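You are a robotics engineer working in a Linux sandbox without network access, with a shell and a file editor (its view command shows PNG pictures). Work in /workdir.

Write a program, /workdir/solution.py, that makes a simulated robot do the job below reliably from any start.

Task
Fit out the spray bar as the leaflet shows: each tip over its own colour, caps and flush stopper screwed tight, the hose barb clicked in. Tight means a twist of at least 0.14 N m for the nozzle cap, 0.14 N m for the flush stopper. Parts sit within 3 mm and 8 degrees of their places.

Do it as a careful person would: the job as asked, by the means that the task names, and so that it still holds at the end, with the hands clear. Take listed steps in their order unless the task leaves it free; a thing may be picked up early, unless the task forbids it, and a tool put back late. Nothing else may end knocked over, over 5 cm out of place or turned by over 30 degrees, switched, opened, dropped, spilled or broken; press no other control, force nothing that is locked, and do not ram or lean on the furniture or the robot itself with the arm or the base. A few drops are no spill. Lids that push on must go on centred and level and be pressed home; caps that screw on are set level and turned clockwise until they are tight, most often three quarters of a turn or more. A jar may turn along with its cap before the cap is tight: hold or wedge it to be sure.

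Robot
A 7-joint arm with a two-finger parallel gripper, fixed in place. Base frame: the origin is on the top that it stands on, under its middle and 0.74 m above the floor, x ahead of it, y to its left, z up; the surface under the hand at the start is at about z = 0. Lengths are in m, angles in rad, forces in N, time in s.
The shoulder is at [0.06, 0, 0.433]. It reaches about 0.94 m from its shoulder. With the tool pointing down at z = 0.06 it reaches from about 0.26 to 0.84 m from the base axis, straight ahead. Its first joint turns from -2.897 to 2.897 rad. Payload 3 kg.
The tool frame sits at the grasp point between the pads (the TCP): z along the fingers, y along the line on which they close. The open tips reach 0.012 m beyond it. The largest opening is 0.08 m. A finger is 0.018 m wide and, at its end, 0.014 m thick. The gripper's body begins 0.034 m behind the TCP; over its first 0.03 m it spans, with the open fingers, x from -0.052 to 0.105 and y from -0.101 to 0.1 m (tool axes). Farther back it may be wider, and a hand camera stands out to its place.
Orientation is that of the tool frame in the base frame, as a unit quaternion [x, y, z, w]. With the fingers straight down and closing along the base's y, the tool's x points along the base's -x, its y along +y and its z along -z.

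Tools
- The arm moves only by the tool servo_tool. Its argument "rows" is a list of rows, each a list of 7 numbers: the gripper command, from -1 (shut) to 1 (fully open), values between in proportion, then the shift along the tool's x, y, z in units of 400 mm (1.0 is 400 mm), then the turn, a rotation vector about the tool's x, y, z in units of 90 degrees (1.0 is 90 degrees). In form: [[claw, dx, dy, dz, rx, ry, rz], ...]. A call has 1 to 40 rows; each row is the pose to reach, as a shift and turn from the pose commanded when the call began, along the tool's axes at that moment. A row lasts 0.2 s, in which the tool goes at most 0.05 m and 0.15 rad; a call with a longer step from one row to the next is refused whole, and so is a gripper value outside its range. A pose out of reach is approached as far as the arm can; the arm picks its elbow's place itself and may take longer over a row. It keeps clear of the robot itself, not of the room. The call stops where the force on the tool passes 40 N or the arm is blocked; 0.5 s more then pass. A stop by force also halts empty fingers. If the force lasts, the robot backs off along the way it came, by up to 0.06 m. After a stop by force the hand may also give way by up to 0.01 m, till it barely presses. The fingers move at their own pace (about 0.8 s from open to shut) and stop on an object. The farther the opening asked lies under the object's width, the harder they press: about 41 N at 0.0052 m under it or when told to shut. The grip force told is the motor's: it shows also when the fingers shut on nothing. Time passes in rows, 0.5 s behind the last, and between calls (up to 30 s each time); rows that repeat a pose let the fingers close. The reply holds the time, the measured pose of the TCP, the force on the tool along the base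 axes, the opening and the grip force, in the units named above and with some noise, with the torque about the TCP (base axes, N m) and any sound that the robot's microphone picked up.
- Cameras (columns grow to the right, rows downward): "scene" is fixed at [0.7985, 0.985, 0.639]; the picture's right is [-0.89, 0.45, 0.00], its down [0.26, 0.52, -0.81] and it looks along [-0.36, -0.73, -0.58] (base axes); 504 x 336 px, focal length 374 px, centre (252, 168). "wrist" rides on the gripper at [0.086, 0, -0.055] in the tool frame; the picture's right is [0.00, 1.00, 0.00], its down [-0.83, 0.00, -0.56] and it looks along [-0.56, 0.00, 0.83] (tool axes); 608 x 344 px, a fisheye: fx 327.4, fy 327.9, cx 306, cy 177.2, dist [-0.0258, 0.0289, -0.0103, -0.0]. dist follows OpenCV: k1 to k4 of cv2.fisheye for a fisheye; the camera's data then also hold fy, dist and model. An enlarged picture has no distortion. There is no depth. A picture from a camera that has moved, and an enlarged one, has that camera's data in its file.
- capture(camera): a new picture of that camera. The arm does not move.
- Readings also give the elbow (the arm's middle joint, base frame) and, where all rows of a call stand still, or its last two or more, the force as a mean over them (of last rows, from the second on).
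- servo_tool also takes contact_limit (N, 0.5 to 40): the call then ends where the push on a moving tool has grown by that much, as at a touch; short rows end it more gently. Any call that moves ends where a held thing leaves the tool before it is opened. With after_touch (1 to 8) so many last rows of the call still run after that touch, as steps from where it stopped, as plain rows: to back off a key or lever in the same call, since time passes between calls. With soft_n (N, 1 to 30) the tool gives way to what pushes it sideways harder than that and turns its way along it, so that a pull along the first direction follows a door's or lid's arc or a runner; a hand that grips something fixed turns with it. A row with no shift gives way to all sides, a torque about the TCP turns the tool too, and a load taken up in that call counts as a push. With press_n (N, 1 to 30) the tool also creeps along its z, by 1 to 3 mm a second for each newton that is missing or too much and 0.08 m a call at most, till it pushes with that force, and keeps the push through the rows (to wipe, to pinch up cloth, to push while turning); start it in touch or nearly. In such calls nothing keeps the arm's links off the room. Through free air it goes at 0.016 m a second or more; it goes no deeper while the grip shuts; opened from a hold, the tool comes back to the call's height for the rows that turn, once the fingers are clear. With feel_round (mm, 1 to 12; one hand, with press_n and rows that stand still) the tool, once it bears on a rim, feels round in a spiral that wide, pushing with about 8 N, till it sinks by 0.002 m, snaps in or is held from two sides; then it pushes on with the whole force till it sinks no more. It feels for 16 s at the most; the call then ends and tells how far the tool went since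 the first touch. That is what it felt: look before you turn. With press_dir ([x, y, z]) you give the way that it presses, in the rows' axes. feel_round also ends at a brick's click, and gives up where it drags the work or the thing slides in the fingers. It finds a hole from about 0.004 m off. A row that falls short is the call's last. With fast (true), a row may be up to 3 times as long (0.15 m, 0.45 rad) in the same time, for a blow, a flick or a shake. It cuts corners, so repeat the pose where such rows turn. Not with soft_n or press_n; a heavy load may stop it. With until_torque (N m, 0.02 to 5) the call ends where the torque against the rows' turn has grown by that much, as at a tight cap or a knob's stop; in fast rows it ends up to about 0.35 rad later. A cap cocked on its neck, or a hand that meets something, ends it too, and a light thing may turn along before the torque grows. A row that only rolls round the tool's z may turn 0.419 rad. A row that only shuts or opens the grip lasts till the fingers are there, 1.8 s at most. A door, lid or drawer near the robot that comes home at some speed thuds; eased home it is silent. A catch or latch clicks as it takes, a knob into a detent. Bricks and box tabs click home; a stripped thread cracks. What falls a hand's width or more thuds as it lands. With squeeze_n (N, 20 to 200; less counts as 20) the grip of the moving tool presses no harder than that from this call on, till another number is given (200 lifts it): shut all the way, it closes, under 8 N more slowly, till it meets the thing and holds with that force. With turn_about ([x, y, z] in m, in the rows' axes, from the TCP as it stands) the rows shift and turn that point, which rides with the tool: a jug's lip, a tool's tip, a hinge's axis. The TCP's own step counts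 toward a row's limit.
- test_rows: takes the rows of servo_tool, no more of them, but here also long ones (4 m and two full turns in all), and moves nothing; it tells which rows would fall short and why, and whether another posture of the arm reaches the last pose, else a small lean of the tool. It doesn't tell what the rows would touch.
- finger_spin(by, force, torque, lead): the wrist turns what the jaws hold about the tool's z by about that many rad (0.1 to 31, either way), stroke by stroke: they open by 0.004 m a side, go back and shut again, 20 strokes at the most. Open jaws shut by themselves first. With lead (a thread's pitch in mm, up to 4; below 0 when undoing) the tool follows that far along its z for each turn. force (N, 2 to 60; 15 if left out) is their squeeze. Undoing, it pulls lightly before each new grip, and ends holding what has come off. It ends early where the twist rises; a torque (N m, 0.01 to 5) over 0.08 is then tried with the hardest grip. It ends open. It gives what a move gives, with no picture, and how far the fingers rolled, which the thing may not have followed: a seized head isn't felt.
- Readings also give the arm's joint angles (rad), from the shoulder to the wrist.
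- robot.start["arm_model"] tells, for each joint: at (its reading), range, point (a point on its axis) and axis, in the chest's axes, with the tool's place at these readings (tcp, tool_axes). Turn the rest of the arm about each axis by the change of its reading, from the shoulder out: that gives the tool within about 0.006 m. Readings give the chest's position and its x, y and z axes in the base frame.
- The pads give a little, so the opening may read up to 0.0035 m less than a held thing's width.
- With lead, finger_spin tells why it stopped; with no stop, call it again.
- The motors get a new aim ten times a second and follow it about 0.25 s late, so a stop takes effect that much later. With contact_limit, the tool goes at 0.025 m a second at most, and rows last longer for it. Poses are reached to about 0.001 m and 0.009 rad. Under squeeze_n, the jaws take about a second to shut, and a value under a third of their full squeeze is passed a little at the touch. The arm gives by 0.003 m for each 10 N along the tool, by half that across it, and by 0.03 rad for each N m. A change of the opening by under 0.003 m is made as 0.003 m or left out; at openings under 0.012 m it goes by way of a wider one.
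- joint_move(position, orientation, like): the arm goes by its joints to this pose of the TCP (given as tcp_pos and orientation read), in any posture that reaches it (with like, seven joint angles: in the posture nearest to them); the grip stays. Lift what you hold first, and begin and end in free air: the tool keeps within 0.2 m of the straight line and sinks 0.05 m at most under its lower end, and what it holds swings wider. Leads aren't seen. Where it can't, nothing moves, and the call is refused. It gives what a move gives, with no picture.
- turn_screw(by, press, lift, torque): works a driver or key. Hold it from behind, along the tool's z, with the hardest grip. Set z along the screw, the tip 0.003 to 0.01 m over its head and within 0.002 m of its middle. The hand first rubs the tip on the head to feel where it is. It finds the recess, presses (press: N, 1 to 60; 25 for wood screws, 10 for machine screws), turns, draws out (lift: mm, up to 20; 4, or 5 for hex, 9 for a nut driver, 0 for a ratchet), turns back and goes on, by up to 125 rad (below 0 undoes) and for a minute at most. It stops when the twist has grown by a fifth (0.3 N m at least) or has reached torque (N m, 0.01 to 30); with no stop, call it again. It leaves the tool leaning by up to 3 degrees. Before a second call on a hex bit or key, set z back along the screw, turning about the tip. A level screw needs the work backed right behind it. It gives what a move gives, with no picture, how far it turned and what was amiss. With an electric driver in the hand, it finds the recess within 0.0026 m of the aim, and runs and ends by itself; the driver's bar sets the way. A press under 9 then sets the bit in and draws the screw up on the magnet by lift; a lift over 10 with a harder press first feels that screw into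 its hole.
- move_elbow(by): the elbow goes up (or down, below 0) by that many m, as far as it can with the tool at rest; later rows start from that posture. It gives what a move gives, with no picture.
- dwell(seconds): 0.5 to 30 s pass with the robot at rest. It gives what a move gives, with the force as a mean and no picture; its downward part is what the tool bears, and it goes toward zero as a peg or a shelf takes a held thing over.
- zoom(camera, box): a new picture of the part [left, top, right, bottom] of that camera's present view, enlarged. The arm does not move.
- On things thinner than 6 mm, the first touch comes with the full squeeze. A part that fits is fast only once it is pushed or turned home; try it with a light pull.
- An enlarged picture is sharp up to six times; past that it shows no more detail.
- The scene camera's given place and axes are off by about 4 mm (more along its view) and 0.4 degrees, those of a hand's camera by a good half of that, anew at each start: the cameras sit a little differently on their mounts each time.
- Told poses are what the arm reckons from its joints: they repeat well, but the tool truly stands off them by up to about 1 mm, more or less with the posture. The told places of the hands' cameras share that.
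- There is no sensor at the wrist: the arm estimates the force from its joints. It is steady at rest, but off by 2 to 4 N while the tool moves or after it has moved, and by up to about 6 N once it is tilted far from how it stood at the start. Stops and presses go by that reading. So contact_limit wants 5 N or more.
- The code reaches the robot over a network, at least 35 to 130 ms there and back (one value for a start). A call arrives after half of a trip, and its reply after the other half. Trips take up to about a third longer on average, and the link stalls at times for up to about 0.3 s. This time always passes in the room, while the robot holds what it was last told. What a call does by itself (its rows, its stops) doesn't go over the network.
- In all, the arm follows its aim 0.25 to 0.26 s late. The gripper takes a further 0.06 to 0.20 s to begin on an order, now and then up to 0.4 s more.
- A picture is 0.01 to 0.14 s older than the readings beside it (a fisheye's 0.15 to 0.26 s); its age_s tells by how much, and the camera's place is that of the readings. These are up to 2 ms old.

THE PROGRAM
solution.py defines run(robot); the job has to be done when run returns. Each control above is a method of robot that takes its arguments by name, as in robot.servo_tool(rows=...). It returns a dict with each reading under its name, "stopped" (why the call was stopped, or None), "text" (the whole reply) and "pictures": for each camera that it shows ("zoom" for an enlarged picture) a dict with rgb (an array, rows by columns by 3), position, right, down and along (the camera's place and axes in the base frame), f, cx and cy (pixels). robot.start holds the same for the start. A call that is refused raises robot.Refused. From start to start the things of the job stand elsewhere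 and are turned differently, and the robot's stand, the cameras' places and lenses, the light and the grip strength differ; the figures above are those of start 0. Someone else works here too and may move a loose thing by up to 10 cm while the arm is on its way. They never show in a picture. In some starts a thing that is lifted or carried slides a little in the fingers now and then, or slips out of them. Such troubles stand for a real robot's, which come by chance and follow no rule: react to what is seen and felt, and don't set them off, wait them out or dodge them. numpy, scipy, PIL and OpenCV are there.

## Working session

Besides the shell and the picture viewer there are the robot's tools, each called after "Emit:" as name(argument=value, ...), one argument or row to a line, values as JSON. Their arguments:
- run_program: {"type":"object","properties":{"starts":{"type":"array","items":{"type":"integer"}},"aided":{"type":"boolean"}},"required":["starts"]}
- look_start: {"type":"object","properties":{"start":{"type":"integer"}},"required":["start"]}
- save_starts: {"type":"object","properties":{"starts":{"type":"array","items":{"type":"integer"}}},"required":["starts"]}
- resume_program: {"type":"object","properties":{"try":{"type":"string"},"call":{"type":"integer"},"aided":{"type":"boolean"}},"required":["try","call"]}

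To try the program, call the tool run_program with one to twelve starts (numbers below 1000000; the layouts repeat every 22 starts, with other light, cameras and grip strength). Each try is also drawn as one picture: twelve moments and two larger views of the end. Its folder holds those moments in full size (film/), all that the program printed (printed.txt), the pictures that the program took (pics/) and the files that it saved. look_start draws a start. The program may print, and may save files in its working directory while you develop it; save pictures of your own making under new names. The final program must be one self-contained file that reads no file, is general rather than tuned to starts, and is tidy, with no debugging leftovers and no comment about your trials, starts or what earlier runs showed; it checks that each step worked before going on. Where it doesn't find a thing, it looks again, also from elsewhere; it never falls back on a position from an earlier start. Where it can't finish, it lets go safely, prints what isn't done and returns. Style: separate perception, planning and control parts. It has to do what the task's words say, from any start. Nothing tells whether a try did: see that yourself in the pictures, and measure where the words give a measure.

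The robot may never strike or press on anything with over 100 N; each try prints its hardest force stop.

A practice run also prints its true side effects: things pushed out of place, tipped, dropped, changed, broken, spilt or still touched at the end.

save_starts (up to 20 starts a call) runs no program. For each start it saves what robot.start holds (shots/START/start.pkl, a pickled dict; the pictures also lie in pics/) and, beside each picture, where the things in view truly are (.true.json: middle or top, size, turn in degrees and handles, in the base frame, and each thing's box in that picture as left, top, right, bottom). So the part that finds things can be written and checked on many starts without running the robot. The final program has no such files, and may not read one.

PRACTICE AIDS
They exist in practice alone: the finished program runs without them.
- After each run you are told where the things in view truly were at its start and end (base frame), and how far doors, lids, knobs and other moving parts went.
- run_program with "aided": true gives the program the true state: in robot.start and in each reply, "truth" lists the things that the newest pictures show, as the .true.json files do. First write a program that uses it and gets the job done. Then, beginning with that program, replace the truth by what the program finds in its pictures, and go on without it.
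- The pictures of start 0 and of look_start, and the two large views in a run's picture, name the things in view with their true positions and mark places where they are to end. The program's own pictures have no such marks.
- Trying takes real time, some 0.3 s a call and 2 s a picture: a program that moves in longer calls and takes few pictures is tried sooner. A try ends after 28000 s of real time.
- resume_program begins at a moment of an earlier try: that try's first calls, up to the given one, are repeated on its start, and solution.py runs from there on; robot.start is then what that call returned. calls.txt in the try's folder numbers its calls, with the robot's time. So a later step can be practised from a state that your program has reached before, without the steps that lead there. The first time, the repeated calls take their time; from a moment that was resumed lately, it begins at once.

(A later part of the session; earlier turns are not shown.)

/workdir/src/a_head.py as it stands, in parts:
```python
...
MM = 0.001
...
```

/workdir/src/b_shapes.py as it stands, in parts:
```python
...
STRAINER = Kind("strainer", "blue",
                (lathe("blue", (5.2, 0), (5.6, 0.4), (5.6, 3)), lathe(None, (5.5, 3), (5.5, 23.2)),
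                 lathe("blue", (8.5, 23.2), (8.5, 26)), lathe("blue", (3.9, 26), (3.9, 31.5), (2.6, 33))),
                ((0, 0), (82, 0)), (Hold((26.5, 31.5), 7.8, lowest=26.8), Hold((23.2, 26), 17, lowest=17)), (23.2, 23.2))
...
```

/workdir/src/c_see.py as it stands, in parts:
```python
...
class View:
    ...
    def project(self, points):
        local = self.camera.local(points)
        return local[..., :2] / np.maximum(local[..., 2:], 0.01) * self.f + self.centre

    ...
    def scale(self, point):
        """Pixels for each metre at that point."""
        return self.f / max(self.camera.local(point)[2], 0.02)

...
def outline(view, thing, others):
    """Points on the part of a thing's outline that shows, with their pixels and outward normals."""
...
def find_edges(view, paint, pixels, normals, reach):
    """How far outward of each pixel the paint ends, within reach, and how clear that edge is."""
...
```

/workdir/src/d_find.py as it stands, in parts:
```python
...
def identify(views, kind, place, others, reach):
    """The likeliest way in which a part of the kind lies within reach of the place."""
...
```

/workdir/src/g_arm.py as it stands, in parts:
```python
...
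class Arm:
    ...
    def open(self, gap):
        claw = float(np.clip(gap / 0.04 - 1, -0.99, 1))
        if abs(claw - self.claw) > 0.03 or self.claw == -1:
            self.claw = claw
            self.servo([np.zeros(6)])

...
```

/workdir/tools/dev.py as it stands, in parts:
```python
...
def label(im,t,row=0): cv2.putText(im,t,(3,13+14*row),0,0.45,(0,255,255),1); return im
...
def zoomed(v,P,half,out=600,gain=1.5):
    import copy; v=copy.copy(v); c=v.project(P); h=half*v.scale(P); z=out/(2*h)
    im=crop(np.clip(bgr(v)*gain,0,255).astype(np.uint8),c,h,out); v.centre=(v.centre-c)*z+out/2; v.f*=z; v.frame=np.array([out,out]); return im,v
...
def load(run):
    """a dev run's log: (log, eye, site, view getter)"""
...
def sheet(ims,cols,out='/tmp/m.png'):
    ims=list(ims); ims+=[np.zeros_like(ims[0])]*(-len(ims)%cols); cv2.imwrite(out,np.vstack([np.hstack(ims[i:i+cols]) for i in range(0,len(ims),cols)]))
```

```bash
cd /workdir && cat > tools/tr.sh <<'E'
#!/bin/sh
# tr.sh RUN FROM_PATTERN N : compact trace
f=$(ls -d /workdir/runs/$1* | tail -1)/trace.txt
grep -v "take_in\|   go " $f | sed 's/ q7 [-0-9.]* / /; s/ ([0-9.]*s)$//; s/stopped in row \([0-9]*\): the force on the tool changed.*/TOUCH r\1/; s/TRUE nozzle /T /g; s/contact_limit/cl/' | cut -c1-${W:-190} | grep -m1 -A$3 -- "$2"
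E
chmod +x tools/tr.sh; grep -h "calib 12" runs/016*/trace.txt; tools/tr.sh 016_start66 "do strainer" 48;  tools/tr.sh 016_start68 "do strainer" 22
```

```text
   calib 12 bar [435.3 273.   -0.3] 45.04 mount [ 1.2 -2.4 -5.6] [-0.7 -1.9  2.5] res [1.6 1.2]
   calib 12 bar [470.4 165.7  -1.2] 44.97 mount [0.4 2.4 2.3] [-2.1  2.3 -1. ] res [1.  0.5]
   calib 12 bar [ 450.2 -215.3   -0.8] 0.02 mount [3.5 0.1 0.6] [0.9 0.5 0.5] res [1.8 1.5]
>> do strainer first nozzle
     #42 joint 0  t90 [635.1 338.7 151.2] F [-2.1, 1.8, -1.1] Mz 0.01 gap 80.1 qerr0.01 
     #43 joint 0  t90 [635.7 338.6 101.8] F [-0.1, 1.2, -2.0] Mz 0.1 gap 80.1 qerr0.01 
     #44 view 17
     #45 joint 0  t95 [629.9 336.5 100.3] F [1.6, 1.5, -3.1] Mz 0.15 gap 80.1 qerr0.01 
     #46 view 18
   examine <strainer [632.6 336.6  15.5] fl-1.0 tilt0 yaw-2 m0.90> -> <strainer [632.4 335.7  17.5] fl1.0 tilt0 yaw-4 m0.80>
   transfer <strainer [632.4 335.7  17.5] fl1.0 tilt0 yaw-4 m0.80> [371.7 209.2  53.7] -> <way [632.4 335.7  31.6] c1.3 pitch-0 yaw-180 n2 gap29>
>> pick <strainer [632.4 335.7  17.5] fl1.0 tilt0 yaw-4 m0.80> [<way [632.4 335.7  31.6] c1.3 pitch-0 yaw-180 n2 gap29>]
     #47 servo 1  t99 [630.  336.5 100.3] F [1.6, 1.6, -3.2] Mz 0.15 gap 29.1  
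     #48 joint 0  t100 [632.4 335.3  91.1] F [1.4, 2.2, -0.8] Mz -0.01 gap 29.1 qerr0.02 
     #49 view 19 T strainer [0.632, 0.335, 0.017] tilt0 yaw43.0 z[0.0, 0.033]
   fit [<view 19>] <strainer [632.6 335.7  17.5] fl1.0 tilt0 yaw-4 m0.66> moved [ 0.2 -0.  -0. ]
     #50 servo 20 {'cl': 7} t105 [632.9 336.   32.1] F [0.2, 0.6, -0.3] Mz 0.08 gap 29.1  
   feel_along [[632.6 335.7  91.6] [632.6 335.7  31.6]] -> 0.0000
     #51 servo 1 {'squeeze_n': 200} t106 [632.9 336.   32. ] F [0.2, 0.6, -0.2] Mz 0.08 gap 15.6  
     #52 servo 5  t108 [632.2 335.3  91.8] F [-0.3, 1.2, -1.9] Mz 0.03 gap 15.6  
     #53 view 20 T strainer [0.631, 0.334, 0.076] tilt0 yaw43.0 z[0.06, 0.093]
   in hand <strainer [635.  335.1  81.6] fl64.7 tilt6 yaw-4 m0.78> moved [ 3.1  0.2 -4.3] [ 0.5 -6.3 -0.1]
>> put [371.7 209.2  53.7] first nozzle
  ! go Setback no free way leads there
  ! put Setback no free way leads there
>> empty_hand 
>> lay_down 
     #54 joint 0  t110 [618.3 327.9 199.9] F [-1.1, 1.2, -1.8] Mz 0.01 gap 15.6 qerr0.03 
     #55 joint 0  t112 [251.3 331.2  71.1] F [0.1, 1.2, -0.8] Mz -0.03 gap 15.6 qerr0.02 
     #56 servo 17 {'cl': 7} t116 [251.5 331.7  31.8] F [0.3, 0.4, -2.5] Mz 0.13 gap 15.6  ['TOUCH r15
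   feel_along [[251.7 331.3  71. ] [251.7 331.3  25.5]] -> 0.0063
     #57 servo 1  t117 [251.5 331.7  31.6] F [-0.1, -0.2, -2.7] Mz 0.19 gap 23.4  
     #58 servo 4  t118 [251.9 330.5  70.5] F [0.4, 0.5, -2.9] Mz 0.02 gap 23.4  
     #59 joint 0  t120 [252.3 331.3 103.1] F [-1.6, 2.1, -1.3] Mz 0.01 gap 23.4 qerr0.19 
     #60 view 21
     #61 joint 0  t124 [254.7 335.7 101.4] F [-0.8, 0.6, -2.7] Mz -0.03 gap 23.4 qerr0.01 
     #62 view 22
   examine <strainer [255.3 333.   16.2] fl-0.3 tilt0 yaw26 m1.00> -> <strainer [253.9 333.   16.6] fl0.1 tilt0 yaw-6 m0.79>
   transfer <strainer [253.9 333.   16.6] fl0.1 tilt0 yaw-6 m0.79> [371.7 209.2  53.7] -> <way [253.9 333.   30.7] c1.3 pitch-0 yaw50 n2 gap29>
>> pick <strainer [253.9 333.   16.6] fl0.1 tilt0 yaw-6 m0.79> [<way [253.9 333.   30.7] c1.3 pitch-0 yaw50 n2 gap29>]
     #63 servo 1  t127 [254.7 335.7 101.5] F [-0.6, 0.9, -2.5] Mz -0.05 gap 28.6  
     #64 joint 0  t128 [254.1 333.   90.5] F [0.2, 0.5, 0.5] Mz 0.09 gap 28.6 qerr0.06 
     #65 view 23 T strainer [0.254, 0.332, 0.017] tilt0 yaw73.0 z[0.0, 0.033]
   fit [<view 23>] <strainer [253.7 333.   16.6] fl0.1 tilt0 yaw-6 m0.66> moved [-0.2  0.  -0. ]
     #66 servo 20 {'cl': 7} t133 [253.7 333.4  30.7] F [0.2, 0.9, -1.2] Mz 0.13 gap 28.6  
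   feel_along [[253.7 333.   90.7] [253.7 333.   30.7]] -> 0.0000
     #67 servo 1 {'squeeze_n': 200} t134 [253.7 333.4  30.8] F [0.2, 0.9, -1.0] Mz 0.13 gap 15.6  
     #68 servo 5  t136 [253.1 332.8  90.3] F [1.0, 0.1, -2.2] Mz 0.04 gap 15.6  
     #69 view 24 T strainer [0.253, 0.332, 0.076] tilt0 yaw73.0 z[0.059, 0.092]
   in hand <strainer [255.2 335.3  73.9] fl57.1 tilt3 yaw-6 m0.75> moved [-3.6  0.   2.1] [ 0.7 -3.3 -0. ]
>> put [371.7 209.2  53.7] first nozzle
     #70 joint 0  t139 [371.1 206.8 136.3] F [0.0, 0.5, -2.8] Mz 0.06 gap 15.6 qerr0.03 
>> do strainer first nozzle
     #39 joint 0  t83 [ 653.5 -226.5  244.3] F [2.4, 1.7, -3.0] Mz 0.17 gap 79.9 qerr0.01 
     #40 joint 0  t86 [ 361.2 -269.9  102. ] F [-0.3, 0.7, 0.4] Mz -0.18 gap 79.9 qerr0.02 
     #41 view 17
     #42 joint 0  t90 [ 361.7 -265.5  200.1] F [-0.8, -0.5, -0.3] Mz -0.01 gap 79.9 qerr0.05 
     #43 joint 0  t92 [ 360.  -266.4   98.1] F [-0.4, 0.6, 0.7] Mz -0.08 gap 79.9 qerr0.07 
     #44 view 18
     #45 joint 0  t95 [ 329.8 -260.6  199.7] F [-0.5, 1.4, -2.0] Mz -0.07 gap 79.9 qerr0.05 
     #46 joint 0  t99 [ 357.  -269.1  101.8] F [-2.2, -0.9, 0.7] Mz 0.15 gap 79.9 qerr0.03 
     #47 view 19
   examine <strainer [ 358.6 -268.1   15.9] fl-0.6 tilt0 yaw0 m0.77> -> <strainer [ 358.9 -267.6   15.3] fl-1.2 tilt0 yaw-4 m0.71>
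   transfer <strainer [ 358.9 -267.6   15.3] fl-1.2 tilt0 yaw-4 m0.71> [ 359.9 -215.4   53.4] -> <way [ 358.9 -267.6   29.4] c1.4 pitch-0 yaw-90 n2 gap29>
>> pick <strainer [ 358.9 -267.6   15.3] fl-1.2 tilt0 yaw-4 m0.71> [<way [ 358.9 -267.6   29.4] c1.4 pitch-0 yaw-90 n2 gap29>]
     #48 servo 1  t102 [ 357.  -269.1  101.6] F [-2.1, -0.8, 0.8] Mz 0.18 gap 28.9  
     #49 joint 0  t104 [ 359.1 -267.4   89.4] F [-0.8, -0.2, 1.7] Mz 0.01 gap 28.9 qerr0.04 
     #50 view 20 T strainer [0.359, -0.267, 0.017] tilt0 yaw-36.0 z[0.0, 0.033]
   fit [<view 20>] <strainer [ 359.3 -267.5   15.3] fl-1.2 tilt0 yaw-4 m0.83> moved [ 0.4  0.  -0. ]
     #51 servo 20 {'cl': 7} t110 [ 359.2 -267.7   29. ] F [-1.1, 0.2, 2.3] Mz 0.03 gap 28.9  
   feel_along [[ 359.3 -267.6   89.4] [ 359.3 -267.6   29.4]] -> 0.0000
     #52 servo 1 {'squeeze_n': 200} t110 [ 359.2 -267.7   29. ] F [-1.2, 0.2, 2.3] Mz 0.03 gap 15.6  
     #53 servo 6  t112 [ 359.1 -267.3   89.2] F [-0.1, 1.0, 0.2] Mz -0.24 gap 15.6  
     #54 view 21 T strainer [0.359, -0.267, 0.077] tilt0 yaw-37.0 z[0.06, 0.093]
   in hand <strainer [ 359.4 -265.8   77.8] fl60.9 tilt6 yaw-4 m0.71> moved [ 1.3  0.3 -2.3] [ 0.2 -5.9 -0. ]
```

```bash
cd /workdir && cat > /tmp/c.py <<'E'
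exec(open('tools/dev.py').read())
def draw_terms(im,w,v,t,others=(),span=0.6*MM):
    P,px,nr=outline(v,t,others); off,cl=find_edges(v,t.kind.paint,px,nr,max(span*v.scale(t.middle),2))
    for p,o,c,n in zip(w.project(P),off,cl,nr):
        good=c>0.5 and abs(o)/v.scale(t.middle)<0.4*MM
        cv2.circle(im,tuple(np.round(p*16).astype(int)),20,(0,255,0) if good else (0,255,255) if c>0.5 else (0,0,255),-1,cv2.LINE_AA,4)
    return im
G,eye,site,V=load('016_start66'); ims=[]
t=identify([V(17),V(18)],STRAINER,np.array([0.632,0.335,0]),site.fixtures,0.01)
for n in(17,18,19,20):
    v=V(n); x=v.loads[0] if v.loads else t; im,w=zoomed(v,x.middle,0.02,320,1.5); ims.append(label(draw_terms(im,w,v,x),str(n)))
G,eye,site,V=load('016_start68')
t=identify([V(17),V(18)],STRAINER,np.array([0.359,-0.267,0]),site.fixtures,0.01)
for n in(17,18,20,21):
    v=V(n); x=v.loads[0] if v.loads else t; im,w=zoomed(v,x.middle,0.02,320,1.5); ims.append(label(draw_terms(im,w,v,x,site.fixtures),str(n)))
sheet(ims,4)
E
export PYTHONPATH=$PYTHONPATH:.; python3 /tmp/c.py; sed -n '/^def draw_terms/,/return im/p' /tmp/c.py >> tools/dev.py; tools/tr.sh 016_start66 "do green" 26; tools/tr.sh 016_start67 "do seal middle" 75 | grep -v "joint 0\|servo 1 " | cut -c1-170
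```

```text
>> do green tip third nozzle
     #607 joint 0  t1132 [211.2 -16.8  95.4] F [-0.3, 0.7, -0.5] Mz 0.01 gap 19.2 qerr0.01 
     #608 view 191
     #609 joint 0  t1136 [358.9 -27.8 200.2] F [1.4, 1.2, -0.8] Mz 0.05 gap 19.2 qerr0.05 
     #610 joint 0  t1140 [418.3 -32.6 199.9] F [0.5, 1.0, -0.4] Mz 0.12 gap 19.2 qerr0.05 
     #611 joint 0  t1142 [235.8 -54.5  79.8] F [0.2, 1.9, -2.0] Mz 0.2 gap 19.2 qerr0.05 
     #612 view 192
   examine <green tip [196.9 -22.   10.1] fl2.6 tilt0 yaw-2 m0.72> -> <green tip [197.5 -20.2  13.2] fl5.7 tilt0 yaw-11 m0.92>
   transfer <green tip [197.5 -20.2  13.2] fl5.7 tilt0 yaw-11 m0.92> [498.8 336.8  82.2] -> <way [198.5 -20.3  25.2] c3.3 pitch-36 yaw-10 n2 gap24>
>> pick <green tip [197.5 -20.2  13.2] fl5.7 tilt0 yaw-11 m0.92> [<way [198.5 -20.3  25.2] c3.3 pitch-36 yaw-10 n2 gap24>]
     #613 servo 1  t1146 [236.3 -54.5  79.6] F [0.8, 1.5, -1.6] Mz 0.26 gap 24.2  
   #614 joint_move REFUSED it found no way there; nothing moved
     #615 servo 20  t1151 [227.3 -43.9  80.8] F [0.3, -0.3, -2.6] Mz 0.24 gap 24.2  
     #616 servo 20  t1157 [218.3 -34.7  81.5] F [-1.0, -0.3, -1.1] Mz 0.06 gap 24.2  
     #617 servo 20  t1161 [207.9 -27.3  83.5] F [-1.0, 0.8, -0.5] Mz 0.16 gap 24.2  
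     #618 servo 20  t1164 [203.2 -23.   84. ] F [0.2, 0.5, -0.9] Mz 0.1 gap 24.2  ["out of reach, approached as far as the arm can: row 12 (row 12: the arm would meet the robot's body; short
     #619 view 193 TRUE green nozzle tip [0.196, -0.02, 0.013] tilt0 yaw160.0 z[0.005, 0.02]
   fit [<view 193>] <green tip [196.7 -19.   13.2] fl5.6 tilt0 yaw-11 m1.00> moved [-0.8  1.1 -0. ]
     #620 servo 22 {'cl': 7} t1166 [203.2 -23.   84. ] F [0.3, 0.5, -0.9] Mz 0.1 gap 24.2  ["out of reach, approached as far as the arm can: row 1 (row 1: the arm would meet the robot's body
   feel_along [[197.8 -19.2  85.2] [197.8 -19.2  25.2]] -> 0.0000
     #621 servo 1 {'squeeze_n': 200} t1167 [203.2 -23.   83.9] F [0.3, 0.5, -0.8] Mz 0.1 gap 0.0  
     #622 servo 1  t1168 [203.2 -23.1  83.9] F [0.2, 0.5, -0.9] Mz 0.1 gap 23.9  
     #623 servo 3  t1169 [203.2 -23.   83.9] F [0.3, 0.5, -0.9] Mz 0.1 gap 23.9  ["out of reach, approached as far as the arm can: row 1 (row 1: the arm would meet the robot's body; short by
  ! pick Setback the fingers missed it
>> empty_hand 
     #624 joint 0  t1173 [ 375.2 -188.4  380.3] F [2.1, 1.1, -1.6] Mz -0.04 gap 23.9 qerr0.01 
     #625 joint 0  t1175 [ 528.8 -130.4  339.2] F [-0.2, 0.6, 0.4] Mz -0.24 gap 23.9 qerr0.04 
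>> do seal middle nozzle
     #433 view 137
     #435 view 138
   examine <seal [649.  368.6  10.9] fl9.4 tilt0 yaw2 m0.91> -> <seal [647.5 370.4  15.9] fl14.4 tilt0 yaw0 m0.87>
   transfer <seal [647.5 370.4  15.9] fl14.4 tilt0 yaw0 m0.87> [470.3 165.6  78.4] -> <way [647.5 370.4  24.4] c0.3 pitch-0 yaw80 n2 gap29>
>> pick <seal [647.5 370.4  15.9] fl14.4 tilt0 yaw0 m0.87> [<way [647.5 370.4  24.4] c0.3 pitch-0 yaw80 n2 gap29>]
     #438 view 139 TRUE rubber seal [0.647, 0.371, 0.017] tilt0 yaw-135.0 z[0.015, 0.018]
   fit [<view 139>] <seal [647.6 370.9  15.8] fl14.3 tilt0 yaw0 m1.00> moved [ 0.   0.6 -0. ]
     #439 servo 20 {'cl': 7} t832 [647.9 370.8  24.8] F [1.5, 1.0, 2.6] Mz -0.07 gap 28.9  
   feel_along [[647.6 370.9  84.3] [647.6 370.9  24.3]] -> 0.0000
     #441 servo 5  t835 [647.3 370.7  84.4] F [2.3, 0.3, 1.5] Mz 0.0 gap 15.8  
     #442 view 140 TRUE rubber seal [0.647, 0.371, 0.076] tilt1 yaw-135.0 z[0.074, 0.078]
   in hand <seal [647.5 371.3  75.5] fl73.9 tilt1 yaw0 m1.00> moved [-0.4 -0.1 -0.1] [0.8 0.3 0. ]
>> put [470.3 165.6  78.4] middle nozzle
     #444 view 141 TRUE rubber seal [0.47, 0.165, 0.129] tilt1 yaw-120.0 z[0.127, 0.131]
   in hand <seal [469.8 165.2 128.2] fl126.6 tilt1 yaw15 m1.00> moved [-0.  -0.   0.1] [0.3 0.2 0.1]
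     #445 servo 18 {'cl': 6} t843 [470.2 165.2  94.9] F [1.8, 0.2, 1.0] Mz -0.14 gap 15.8  ['TOUCH r18
   feel_along [[470.5 164.8 137.3] [470.5 164.8  91.8]] 0.0107 6 -> 0.0031
     #446 servo 4  t844 [470.8 164.5 137.2] F [1.3, 0.4, -1.6] Mz -0.01 gap 15.8  
     #447 view 142 TRUE rubber seal [0.471, 0.165, 0.129] tilt1 yaw-119.0 z[0.128, 0.131]
   in hand <seal [470.6 165.3 128.2] fl126.7 tilt0 yaw15 m1.00> moved [-0. -0.  0.] [0.1 0.1 0.1]
     #448 servo 18 {'cl': 6} t849 [470.2 165.9  95. ] F [1.4, 0.8, 1.1] Mz -0.09 gap 15.8  ['TOUCH r17
   feel_along [[470.4 165.9 137.4] [470.4 165.9  91.9]] 0.0107 6 -> 0.0031
     #449 servo 4  t850 [471.1 165.3 137.3] F [2.3, 0.7, -0.3] Mz -0.25 gap 15.8  
     #450 view 143 TRUE rubber seal [0.471, 0.166, 0.129] tilt0 yaw-120.0 z[0.127, 0.131]
   in hand <seal [470.8 166.2 128.3] fl126.8 tilt0 yaw15 m1.00> moved [-0.1  0.   0. ] [0.1 0.2 0.1]
     #451 servo 18 {'cl': 6} t854 [470.9 163.4  96. ] F [1.2, 0.8, 2.8] Mz -0.19 gap 15.8  ['TOUCH r17
   feel_along [[470.7 163.4 137.4] [470.7 163.4  91.9]] 0.0107 6 -> 0.0041
     #452 servo 4  t856 [470.6 163.5 137.9] F [2.0, 0.0, 1.5] Mz 0.04 gap 15.8  
     #453 view 144 TRUE rubber seal [0.47, 0.164, 0.129] tilt0 yaw-119.0 z[0.128, 0.131]
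   in hand <seal [470.3 164.4 128.8] fl127.3 tilt0 yaw15 m1.00> moved [-0. -0.  0.] [0.  0.1 0.1]
     #454 servo 18 {'cl': 6} t860 [470.  164.5  95.3] F [2.7, 0.1, 1.9] Mz -0.14 gap 15.8  ['TOUCH r17
   feel_along [[469.4 164.5 137. ] [469.4 164.5  91.5]] 0.0107 6 -> 0.0039
     #455 servo 4  t862 [468.6 163.9 137.4] F [2.7, -0.1, -0.2] Mz -0.13 gap 15.8  
     #456 view 145 TRUE rubber seal [0.469, 0.164, 0.129] tilt1 yaw-119.0 z[0.127, 0.131]
   in hand <seal [468.3 164.9 128.3] fl126.8 tilt0 yaw15 m1.00> moved [-0. -0.  0.] [0.  0.1 0.1]
     #457 servo 18 {'cl': 6} t866 [471.6 164.5  95.7] F [1.8, 0.3, 3.2] Mz -0.12 gap 15.8  ['TOUCH r17
   feel_along [[471.8 164.6 136.9] [471.8 164.6  91.4]] 0.0107 6 -> 0.0043
     #458 servo 4  t868 [471.1 165.  136.8] F [2.7, -0.2, -0.5] Mz -0.15 gap 15.8  
     #459 view 146 TRUE rubber seal [0.471, 0.166, 0.128] tilt1 yaw-119.0 z[0.127, 0.13]
   in hand <seal [470.8 166.1 127.7] fl126.2 tilt0 yaw15 m1.00> moved [-0.  0.  0.] [-0.  0.  0.]
     #460 servo 18 {'cl': 6} t872 [469.5 167.2  96.8] F [1.8, -0.9, 1.5] Mz -0.02 gap 15.8  ['TOUCH r16
   feel_along [[470.4 166.9 137. ] [470.4 166.9  91.5]] 0.0107 6 -> 0.0054
     #461 servo 4  t873 [470.8 166.2 136.5] F [0.9, 0.4, 0.5] Mz -0.11 gap 15.8  
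     #462 view 147 TRUE rubber seal [0.471, 0.167, 0.128] tilt0 yaw-119.0 z[0.127, 0.13]
   in hand <seal [470.5 167.4 127.4] fl125.9 tilt0 yaw15 m1.00> moved [-0.1  0.   0. ] [0.1 0.2 0.1]
     #463 servo 18 {'cl': 6} t878 [471.4 161.4  96.6] F [1.2, 1.7, 2.0] Mz 0.02 gap 15.8  ['TOUCH r16
   feel_along [[470.8 162.  137. ] [470.8 162.   91.5]] 0.0107 6 -> 0.0051
     #464 servo 4  t879 [470.5 162.1 136.9] F [2.9, 1.5, 1.1] Mz -0.05 gap 15.8  
  ! put Setback it doesn't go in
>> empty_hand 
>> lay_down 
     #466 servo 17 {'cl': 7} t885 [431.1 324.8  12.9] F [0.5, 1.2, 3.7] Mz -0.08 gap 15.8  ['TOUCH r17
   feel_along [[430.7 324.4  57.8] [430.7 324.4  12.3]] -> 0.0008
     #468 servo 5  t888 [429.9 324.3  57.9] F [1.8, 1.6, 0.2] Mz -0.06 gap 23.8  
     #470 view 148
     #472 view 149
   examine <seal [430.4 325.7   0.2] fl-1.2 tilt0 yaw15 m1.00> -> <seal [429.7 324.6   1.1] fl-0.3 tilt0 yaw2 m0.97>
   transfer <seal [429.7 324.6   1.1] fl-0.3 tilt0 yaw2 m0.97> [470.3 165.6  78.4] -> <way [430.7 324.   14.6] c4.0 pitch-36 yaw-30 n2 gap29>
>> pick <seal [429.7 324.6   1.1] fl-0.3 tilt0 yaw2 m0.97> [<way [430.7 324.   14.6] c4.0 pitch-36 yaw-30 n2 gap29>]
     #475 view 150 TRUE rubber seal [0.429, 0.325, 0.002] tilt0 yaw-115.0 z[0.0, 0.003]
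   fit [<view 150>] <seal [429.9 324.6   1.1] fl-0.3 tilt0 yaw2 m1.00> moved [ 0.2 -0.  -0. ]
     #476 servo 20 {'cl': 7} t902 [431.6 324.2  15.1] F [2.8, 1.2, 3.1] Mz 0.15 gap 28.7  ['TOUCH r20
   feel_along [[430.8 324.   74.5] [430.8 324.   12. ]] -> 0.0032
```

View /tmp/m.png

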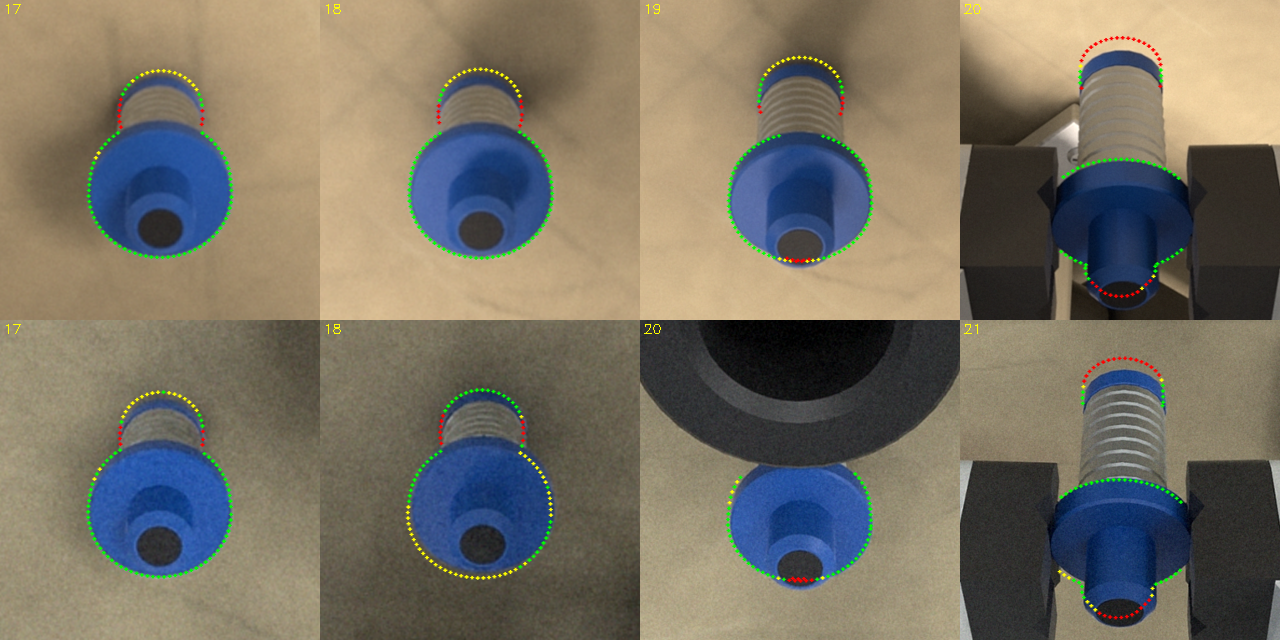

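```bash
cd /workdir && ls && ls runs | tail -8 && wc -l src/*.py tools/*
```

```text
exp
pics
runs
shots
solution.py
src
start0
tools
014_start62
014_start63
014_start64
014_start65
015_start66
016_start66
016_start67
016_start68
   106 src/a_head.py
   195 src/b_shapes.py
   265 src/c_see.py
   304 src/d_find.py
    86 src/e_kin.py
   349 src/f_plan.py
   227 src/g_arm.py
   249 src/h_job.py
    65 src/kin.py
     2 tools/both.py
     5 tools/build.sh
    13 tools/calib.pkl
     3 tools/data.py
    70 tools/dev.py
     8 tools/ed.py
    21 tools/layouts.py
     4 tools/leaf.pkl
    16 tools/mont.py
    79 tools/things.pkl
     4 tools/tr.sh
     3 tools/two.sh
    89 tools/wrap.py
  2163 total
```

```bash
cd /workdir && cat src/a_head.py src/b_shapes.py
```

```text
"""Fit out the spray bar: strainers, seals, tips, caps, hose barb, flush stopper.

The file has four parts: shapes (what the parts and the hand look like), perception
(finding things in pictures), planning (postures, grasps and free paths) and control
(moving the arm and doing the steps of the leaflet).
"""
import contextlib
import itertools
import time
from dataclasses import dataclass
from functools import cached_property

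import cv2
import numpy as np
from scipy import ndimage
from scipy.optimize import least_squares
from scipy.sparse.csgraph import dijkstra
from scipy.spatial import ConvexHull, cKDTree
from scipy.spatial.transform import Rotation

MM = 0.001
UP = np.array([0.0, 0.0, 1.0])


def unit(v):
    v = np.asarray(v, float)
    return v / np.maximum(np.linalg.norm(v, axis=-1, keepdims=True), 1e-12)


def turn(rotvec):
    return Rotation.from_rotvec(rotvec).as_matrix()


def rotvec_of(matrix):
    return Rotation.from_matrix(matrix).as_rotvec()


def wrap(angle):
    return (angle + np.pi) % (2 * np.pi) - np.pi


def heading(v):
    return float(np.arctan2(v[1], v[0]))


def flat(angle):
    return np.array([np.cos(angle), np.sin(angle), 0.0])


def angle_between(a, b):
    return float(np.arccos(np.clip(unit(a) @ unit(b), -1, 1)))


@dataclass(frozen=True, eq=False)
class Pose:
    """A rigid frame: place p and axes R (as columns)."""
    p: np.ndarray
    R: np.ndarray

    def __matmul__(self, other):
        return Pose(self.p + self.R @ other.p, self.R @ other.R)

    def inverse(self):
        return Pose(-self.R.T @ self.p, self.R.T)

    def apply(self, points):
        return np.asarray(points, float) @ self.R.T + self.p

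    def local(self, points):
        return (np.asarray(points, float) - self.p) @ self.R

    def shifted(self, shift):
        return Pose(self.p + np.asarray(shift, float), self.R)

    def turned(self, rotvec, about=None):
        about = self.p if about is None else about
        spin = turn(rotvec)
        return Pose(about + spin @ (self.p - about), spin @ self.R)

    def towards(self, other, share):
        spin = turn(share * rotvec_of(other.R @ self.R.T))
        return Pose(self.p + share * (other.p - self.p), spin @ self.R)

    def gap_to(self, other):
        return (float(np.linalg.norm(other.p - self.p)),
                float(np.linalg.norm(rotvec_of(other.R @ self.R.T))))

    @property
    def axis(self):
        return self.R[:, 2]


def line(start, goal, pace):
    """Poses that lead straight to the goal in steps of at most pace."""
    distance, angle = start.gap_to(goal)
    count = int(max(distance / pace, angle / 0.12)) + 1
    return [start.towards(goal, k / count) for k in range(1, count + 1)]


def tool_axes(yaw, pitch=0.0):
    """Fingers down. yaw leads from the camera to the fingers; pitch > 0 lowers the camera."""
    return turn(yaw * UP) @ turn([0.0, -pitch, 0.0]) @ np.diag([-1.0, 1.0, -1.0])


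def tool_pose(reading):
    return Pose(np.array(reading["tcp_pos"]), Rotation.from_quat(reading["orientation"]).as_matrix())


# ---------------------------------------------------------------------------- shapes

class Piece:
    """A convex lump of one colour; corners are given in mm."""

    def __init__(self, corners, paint):
        hull = ConvexHull(np.asarray(corners, float) * MM)
        self.points = hull.points[hull.vertices]
        self.planes = np.unique(np.round(hull.equations, 6), axis=0)
        self.paint = paint

    def entry(self, origin, rays):
        """How far along each ray the piece begins; infinite where the ray misses it."""
        slope = rays @ self.planes[:, :3].T
        far = -(self.planes[:, :3] @ origin + self.planes[:, 3]) / np.where(slope == 0, 1e-12, slope)
        enter = np.where(slope < 0, far, 0).max(1)
        leave = np.where(slope >= 0, far, np.inf).min(1)
        return np.where(enter < leave, enter, np.inf)


def ring(radius, height, count=40):
    angle = np.arange(count) * 2 * np.pi / count
    return np.stack([radius * np.cos(angle), radius * np.sin(angle), np.full(count, height)], 1)


def lathe(paint, *profile):
    return Piece(np.vstack([ring(radius, height) for radius, height in profile]), paint)


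def corners(x, y, z):
    return np.array([[a, b, c] for a in x for b in y for c in z], float)


def slab(paint, x, y, z, rounding):
    inner = corners(*[(low + rounding, high - rounding) for low, high in (x, y, z)])
    ball = rounding * unit([p for p in corners(*[(-1, 0, 1)] * 3) if p.any()])
    return Piece((inner[:, None] + ball).reshape(-1, 3), paint)


@dataclass(frozen=True)
class Hold:
    """Where the pads may take a part to fit it (mm, along its axis from its lower end)."""
    span: tuple              # the stretch that the pads touch
    width: float
    lowest: float            # the fingers stay above this place
    across: tuple = None     # the line on which the pads close and its leeway (degrees); None: any


@dataclass(frozen=True, eq=False)
class Kind:
    """A sort of part. Its frame lies in its lower end, with z along its axis."""
    name: str
    paint: str
    pieces: tuple
    rests: tuple             # tilt and spin (degrees) in which it lies still
    holds: tuple
    depths: tuple            # how far its lower end lies under the port's rim (mm): when set on, and when home
    winged: bool = False

    @cached_property
    def points(self):
        return np.vstack([piece.points for piece in self.pieces])

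    @cached_property
    def centre(self):
        return UP * self.points[:, 2].max() / 2

    @cached_property
    def size(self):
        return float(np.linalg.norm(self.points - self.centre, axis=1).max())

    def resting(self, place, R):
        """The pose with these axes whose middle is over the place and whose lowest point is level with it."""
        middle = R @ self.centre
        return Pose(np.asarray(place) - [middle[0], middle[1], (self.points @ R[2]).min()], R)


def tip_kind(paint):
    return Kind(f"{paint} tip", paint,
                (lathe(paint, (8.5, 0), (8.5, 2.2)), lathe(paint, (6.2, 2.2), (6.2, 13.8), (5.1, 15)),
                 lathe(None, (3.2, 14.9), (3.2, 15.1))),
                ((0, 0), (101, 0), (180, 0)), (Hold((7, 13.8), 12.4, lowest=5.5),), (-5.2, -5.2))


STRAINER = Kind("strainer", "blue",
                (lathe("blue", (5.2, 0), (5.6, 0.4), (5.6, 3)), lathe(None, (5.5, 3), (5.5, 23.2)),
                 lathe("blue", (8.5, 23.2), (8.5, 26)), lathe("blue", (3.9, 26), (3.9, 31.5), (2.6, 33))),
                ((0, 0), (82, 0)), (Hold((26.5, 31.5), 7.8, lowest=26.8), Hold((23.2, 26), 17, lowest=17)), (23.2, 23.2))
SEAL = Kind("seal", "black", (lathe("black", (8.5, 0), (8.5, 2.9)),), ((0, 0),), (Hold((0, 2.9), 17, lowest=-3),), (-2.6, -2.6))
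TIPS = {paint: tip_kind(paint) for paint in ("yellow", "purple", "green", "orange")}
CAP = Kind("cap", "red",
           (lathe("red", (14.9, 0), (14.9, 19.2), (14.1, 20)), slab("red", (-21.8, 21.8), (-2.5, 2.5), (3, 19), 1.2)),
           ((0, 0), (180, 0), (90, 37), (90, 0), (90, -37)),
           (Hold((7, 19), 30, lowest=6, across=(90, 40)), Hold((7, 18), 43.6, lowest=6, across=(0, 16))), (5.2, 9.2), winged=True)
BARB = Kind("hose barb", "white",
            (lathe("white", (4, 0), (5, 1), (5, 14)), lathe("white", (8.5, 13.8), (9, 14.3), (9, 23.2), (8.1, 24)),
             lathe("white", (4.3, 24), (4.3, 29)),
             *(lathe("white", (5.4, z), (4.25, z + 17 / 3)) for z in 29 + 17 / 3 * np.arange(3))),
            ((90, 0), (0, 0)), (Hold((14.5, 23), 18, lowest=9), Hold((29, 41), 10.5, lowest=25)), (7, 14))
STOPPER = Kind("flush stopper", "brass",
               (lathe("brass", (5, 0), (5.85, 0.9), (5.85, 9)), lathe("brass", (10, 9), (10, 13)),
                slab("brass", (-15, 15), (-3, 3), (13, 28), 2)),
               ((114, 0), (0, 0)), (Hold((15, 26), 30, lowest=8, across=(0, 0)),), (5, 9), winged=True)
KINDS = (STRAINER, SEAL, *TIPS.values(), CAP, BARB, STOPPER)


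@dataclass(eq=False)
class Thing:
    kind: Kind
    pose: Pose
    match: float = 1.0       # how well the pictures bore it out, from 0 to 1

    @property
    def middle(self):
        return self.pose.apply(self.kind.centre)

    @property
    def floor(self):
        return float(self.pose.apply(self.kind.points)[:, 2].min())

    @property
    def standing(self):
        return self.pose.axis[2] > 0.9

    @property
    def perched(self):
        """Whether it sits on a peg or a port, with free air round its lower end."""
        return self.floor > 0.009

    @property
    def solids(self):
        return [(piece, self.pose) for piece in self.kind.pieces]


@dataclass(frozen=True)
class Port:
    """An opening on top of the bar (mm): its place along the bar, its rim's height, its bore."""
    name: str
    along: float
    top: float
    bore: float


NOZZLES = (Port("first nozzle", -90, 77.2, 6), Port("middle nozzle", 0, 77.2, 6), Port("third nozzle", 90, 77.2, 6))
FLUSH, INLET = Port("FLUSH", -168, 64, 6.1), Port("IN", 168, 64, 5)
PORTS = (FLUSH, *NOZZLES, INLET)
CHAMFER = 1.2
KNOB = np.array([0, 31.5, 32.5]) * MM


def rod(axis, middle, radius, ends):
    """A round lump that lies along one of the frame's axes."""
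    points = np.vstack([ring(radius * 1.02, end, 12) @ turn(np.pi / 12 * UP) for end in ends])
    return Piece(np.roll(points, axis + 1, axis=1) + middle, None)


def block(x, y, z):
    return Piece(corners(x, y, z), None)


# The bar's frame lies on the table under the middle nozzle, x towards IN, y towards the knobs.
BAR = ([rod(0, (0, 0, 32.5), 11, (-195, 195))]
       + [rod(0, (0, 0, 32.5), 12.5, ends) for ends in ((-203, -190), (190, 203))]
       + [block((p.along - 14, p.along + 14), (-16, 16), (16.5, 52)) for p in NOZZLES]
       + [block((p.along - 13, p.along + 13), (-15.5, 15.5), (17.5, 49)) for p in (FLUSH, INLET)]
       + [rod(2, (p.along, 0, 0), 11.5, (48, p.top)) for p in PORTS]
       + [rod(1, (p.along, 0, 32.5), radius, ends) for p in NOZZLES for radius, ends in ((7.5, (15, 26)), (12.5, (25, 38)))]
       + [block((x - 9, x + 9), (-17.5, 17.5), (0, 49)) for x in (-130, 130)]
       + [block((x - 9, x + 9), (-36, 36), (0, 6)) for x in (-130, 130)])

# The leaflet's frame lies under the middle of its lower edge, y towards the reader.
LEAFLET_WIDTH, LEAFLET_SLOPE = 0.42, np.array([0, -0.187, 0.265])
LEAFLET = Piece(np.vstack([corners((-212, 212), (2, -195), (0,)), corners((-212, 212), (-185, -195), (267,))]), None)

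# What stands behind the leaflet is not looked at, so the arm stays out of there. In the bar's frame.
BEYOND = (block((-900, 900), (-900, -360), (0, 200)), block((-900, 900), (-900, -560), (0, 1200)))

# One finger in the tool's axes, from its pad's face outwards.
FINGER = Piece(np.vstack([corners((-9.2, 9.2), (0, 14), (10, -5)), corners((-6.5, 6.5), (0, 13.5), (12.5,)),
                          corners((-10.5, 10.5), (3, 26.5), (-24, -40))]), None)
HAND = (block((-20, 20), (-102, 101), (-60, -34)), block((-31, 31), (-102, 101), (-108, -60)),
        block((-52, -29), (-17, 17), (-81, -45)),
        Piece([(x, y, z) for x, z in ((96, -47), (109, -67), (72, -63), (85, -83), (30, -86), (30, -98)) for y in (-13, 13)], None))


def fingers(tool, gap):
    return [(FINGER, tool @ Pose(R @ [0, gap / 2, 0], R)) for R in (np.eye(3), np.diag([-1.0, -1.0, 1.0]))]


# The robot's stand, in the base frame.
STAND = [(piece, Pose(np.zeros(3), np.eye(3))) for piece in (
    block((-200, 152), (-132, 222), (68, 102)), rod(2, (0, 0, 0), 125, (0, 240)),
    rod(2, (60, 0, 0), 85, (240, 500)), rod(2, (-150, 170, 0), 40, (100, 1200)))]
```

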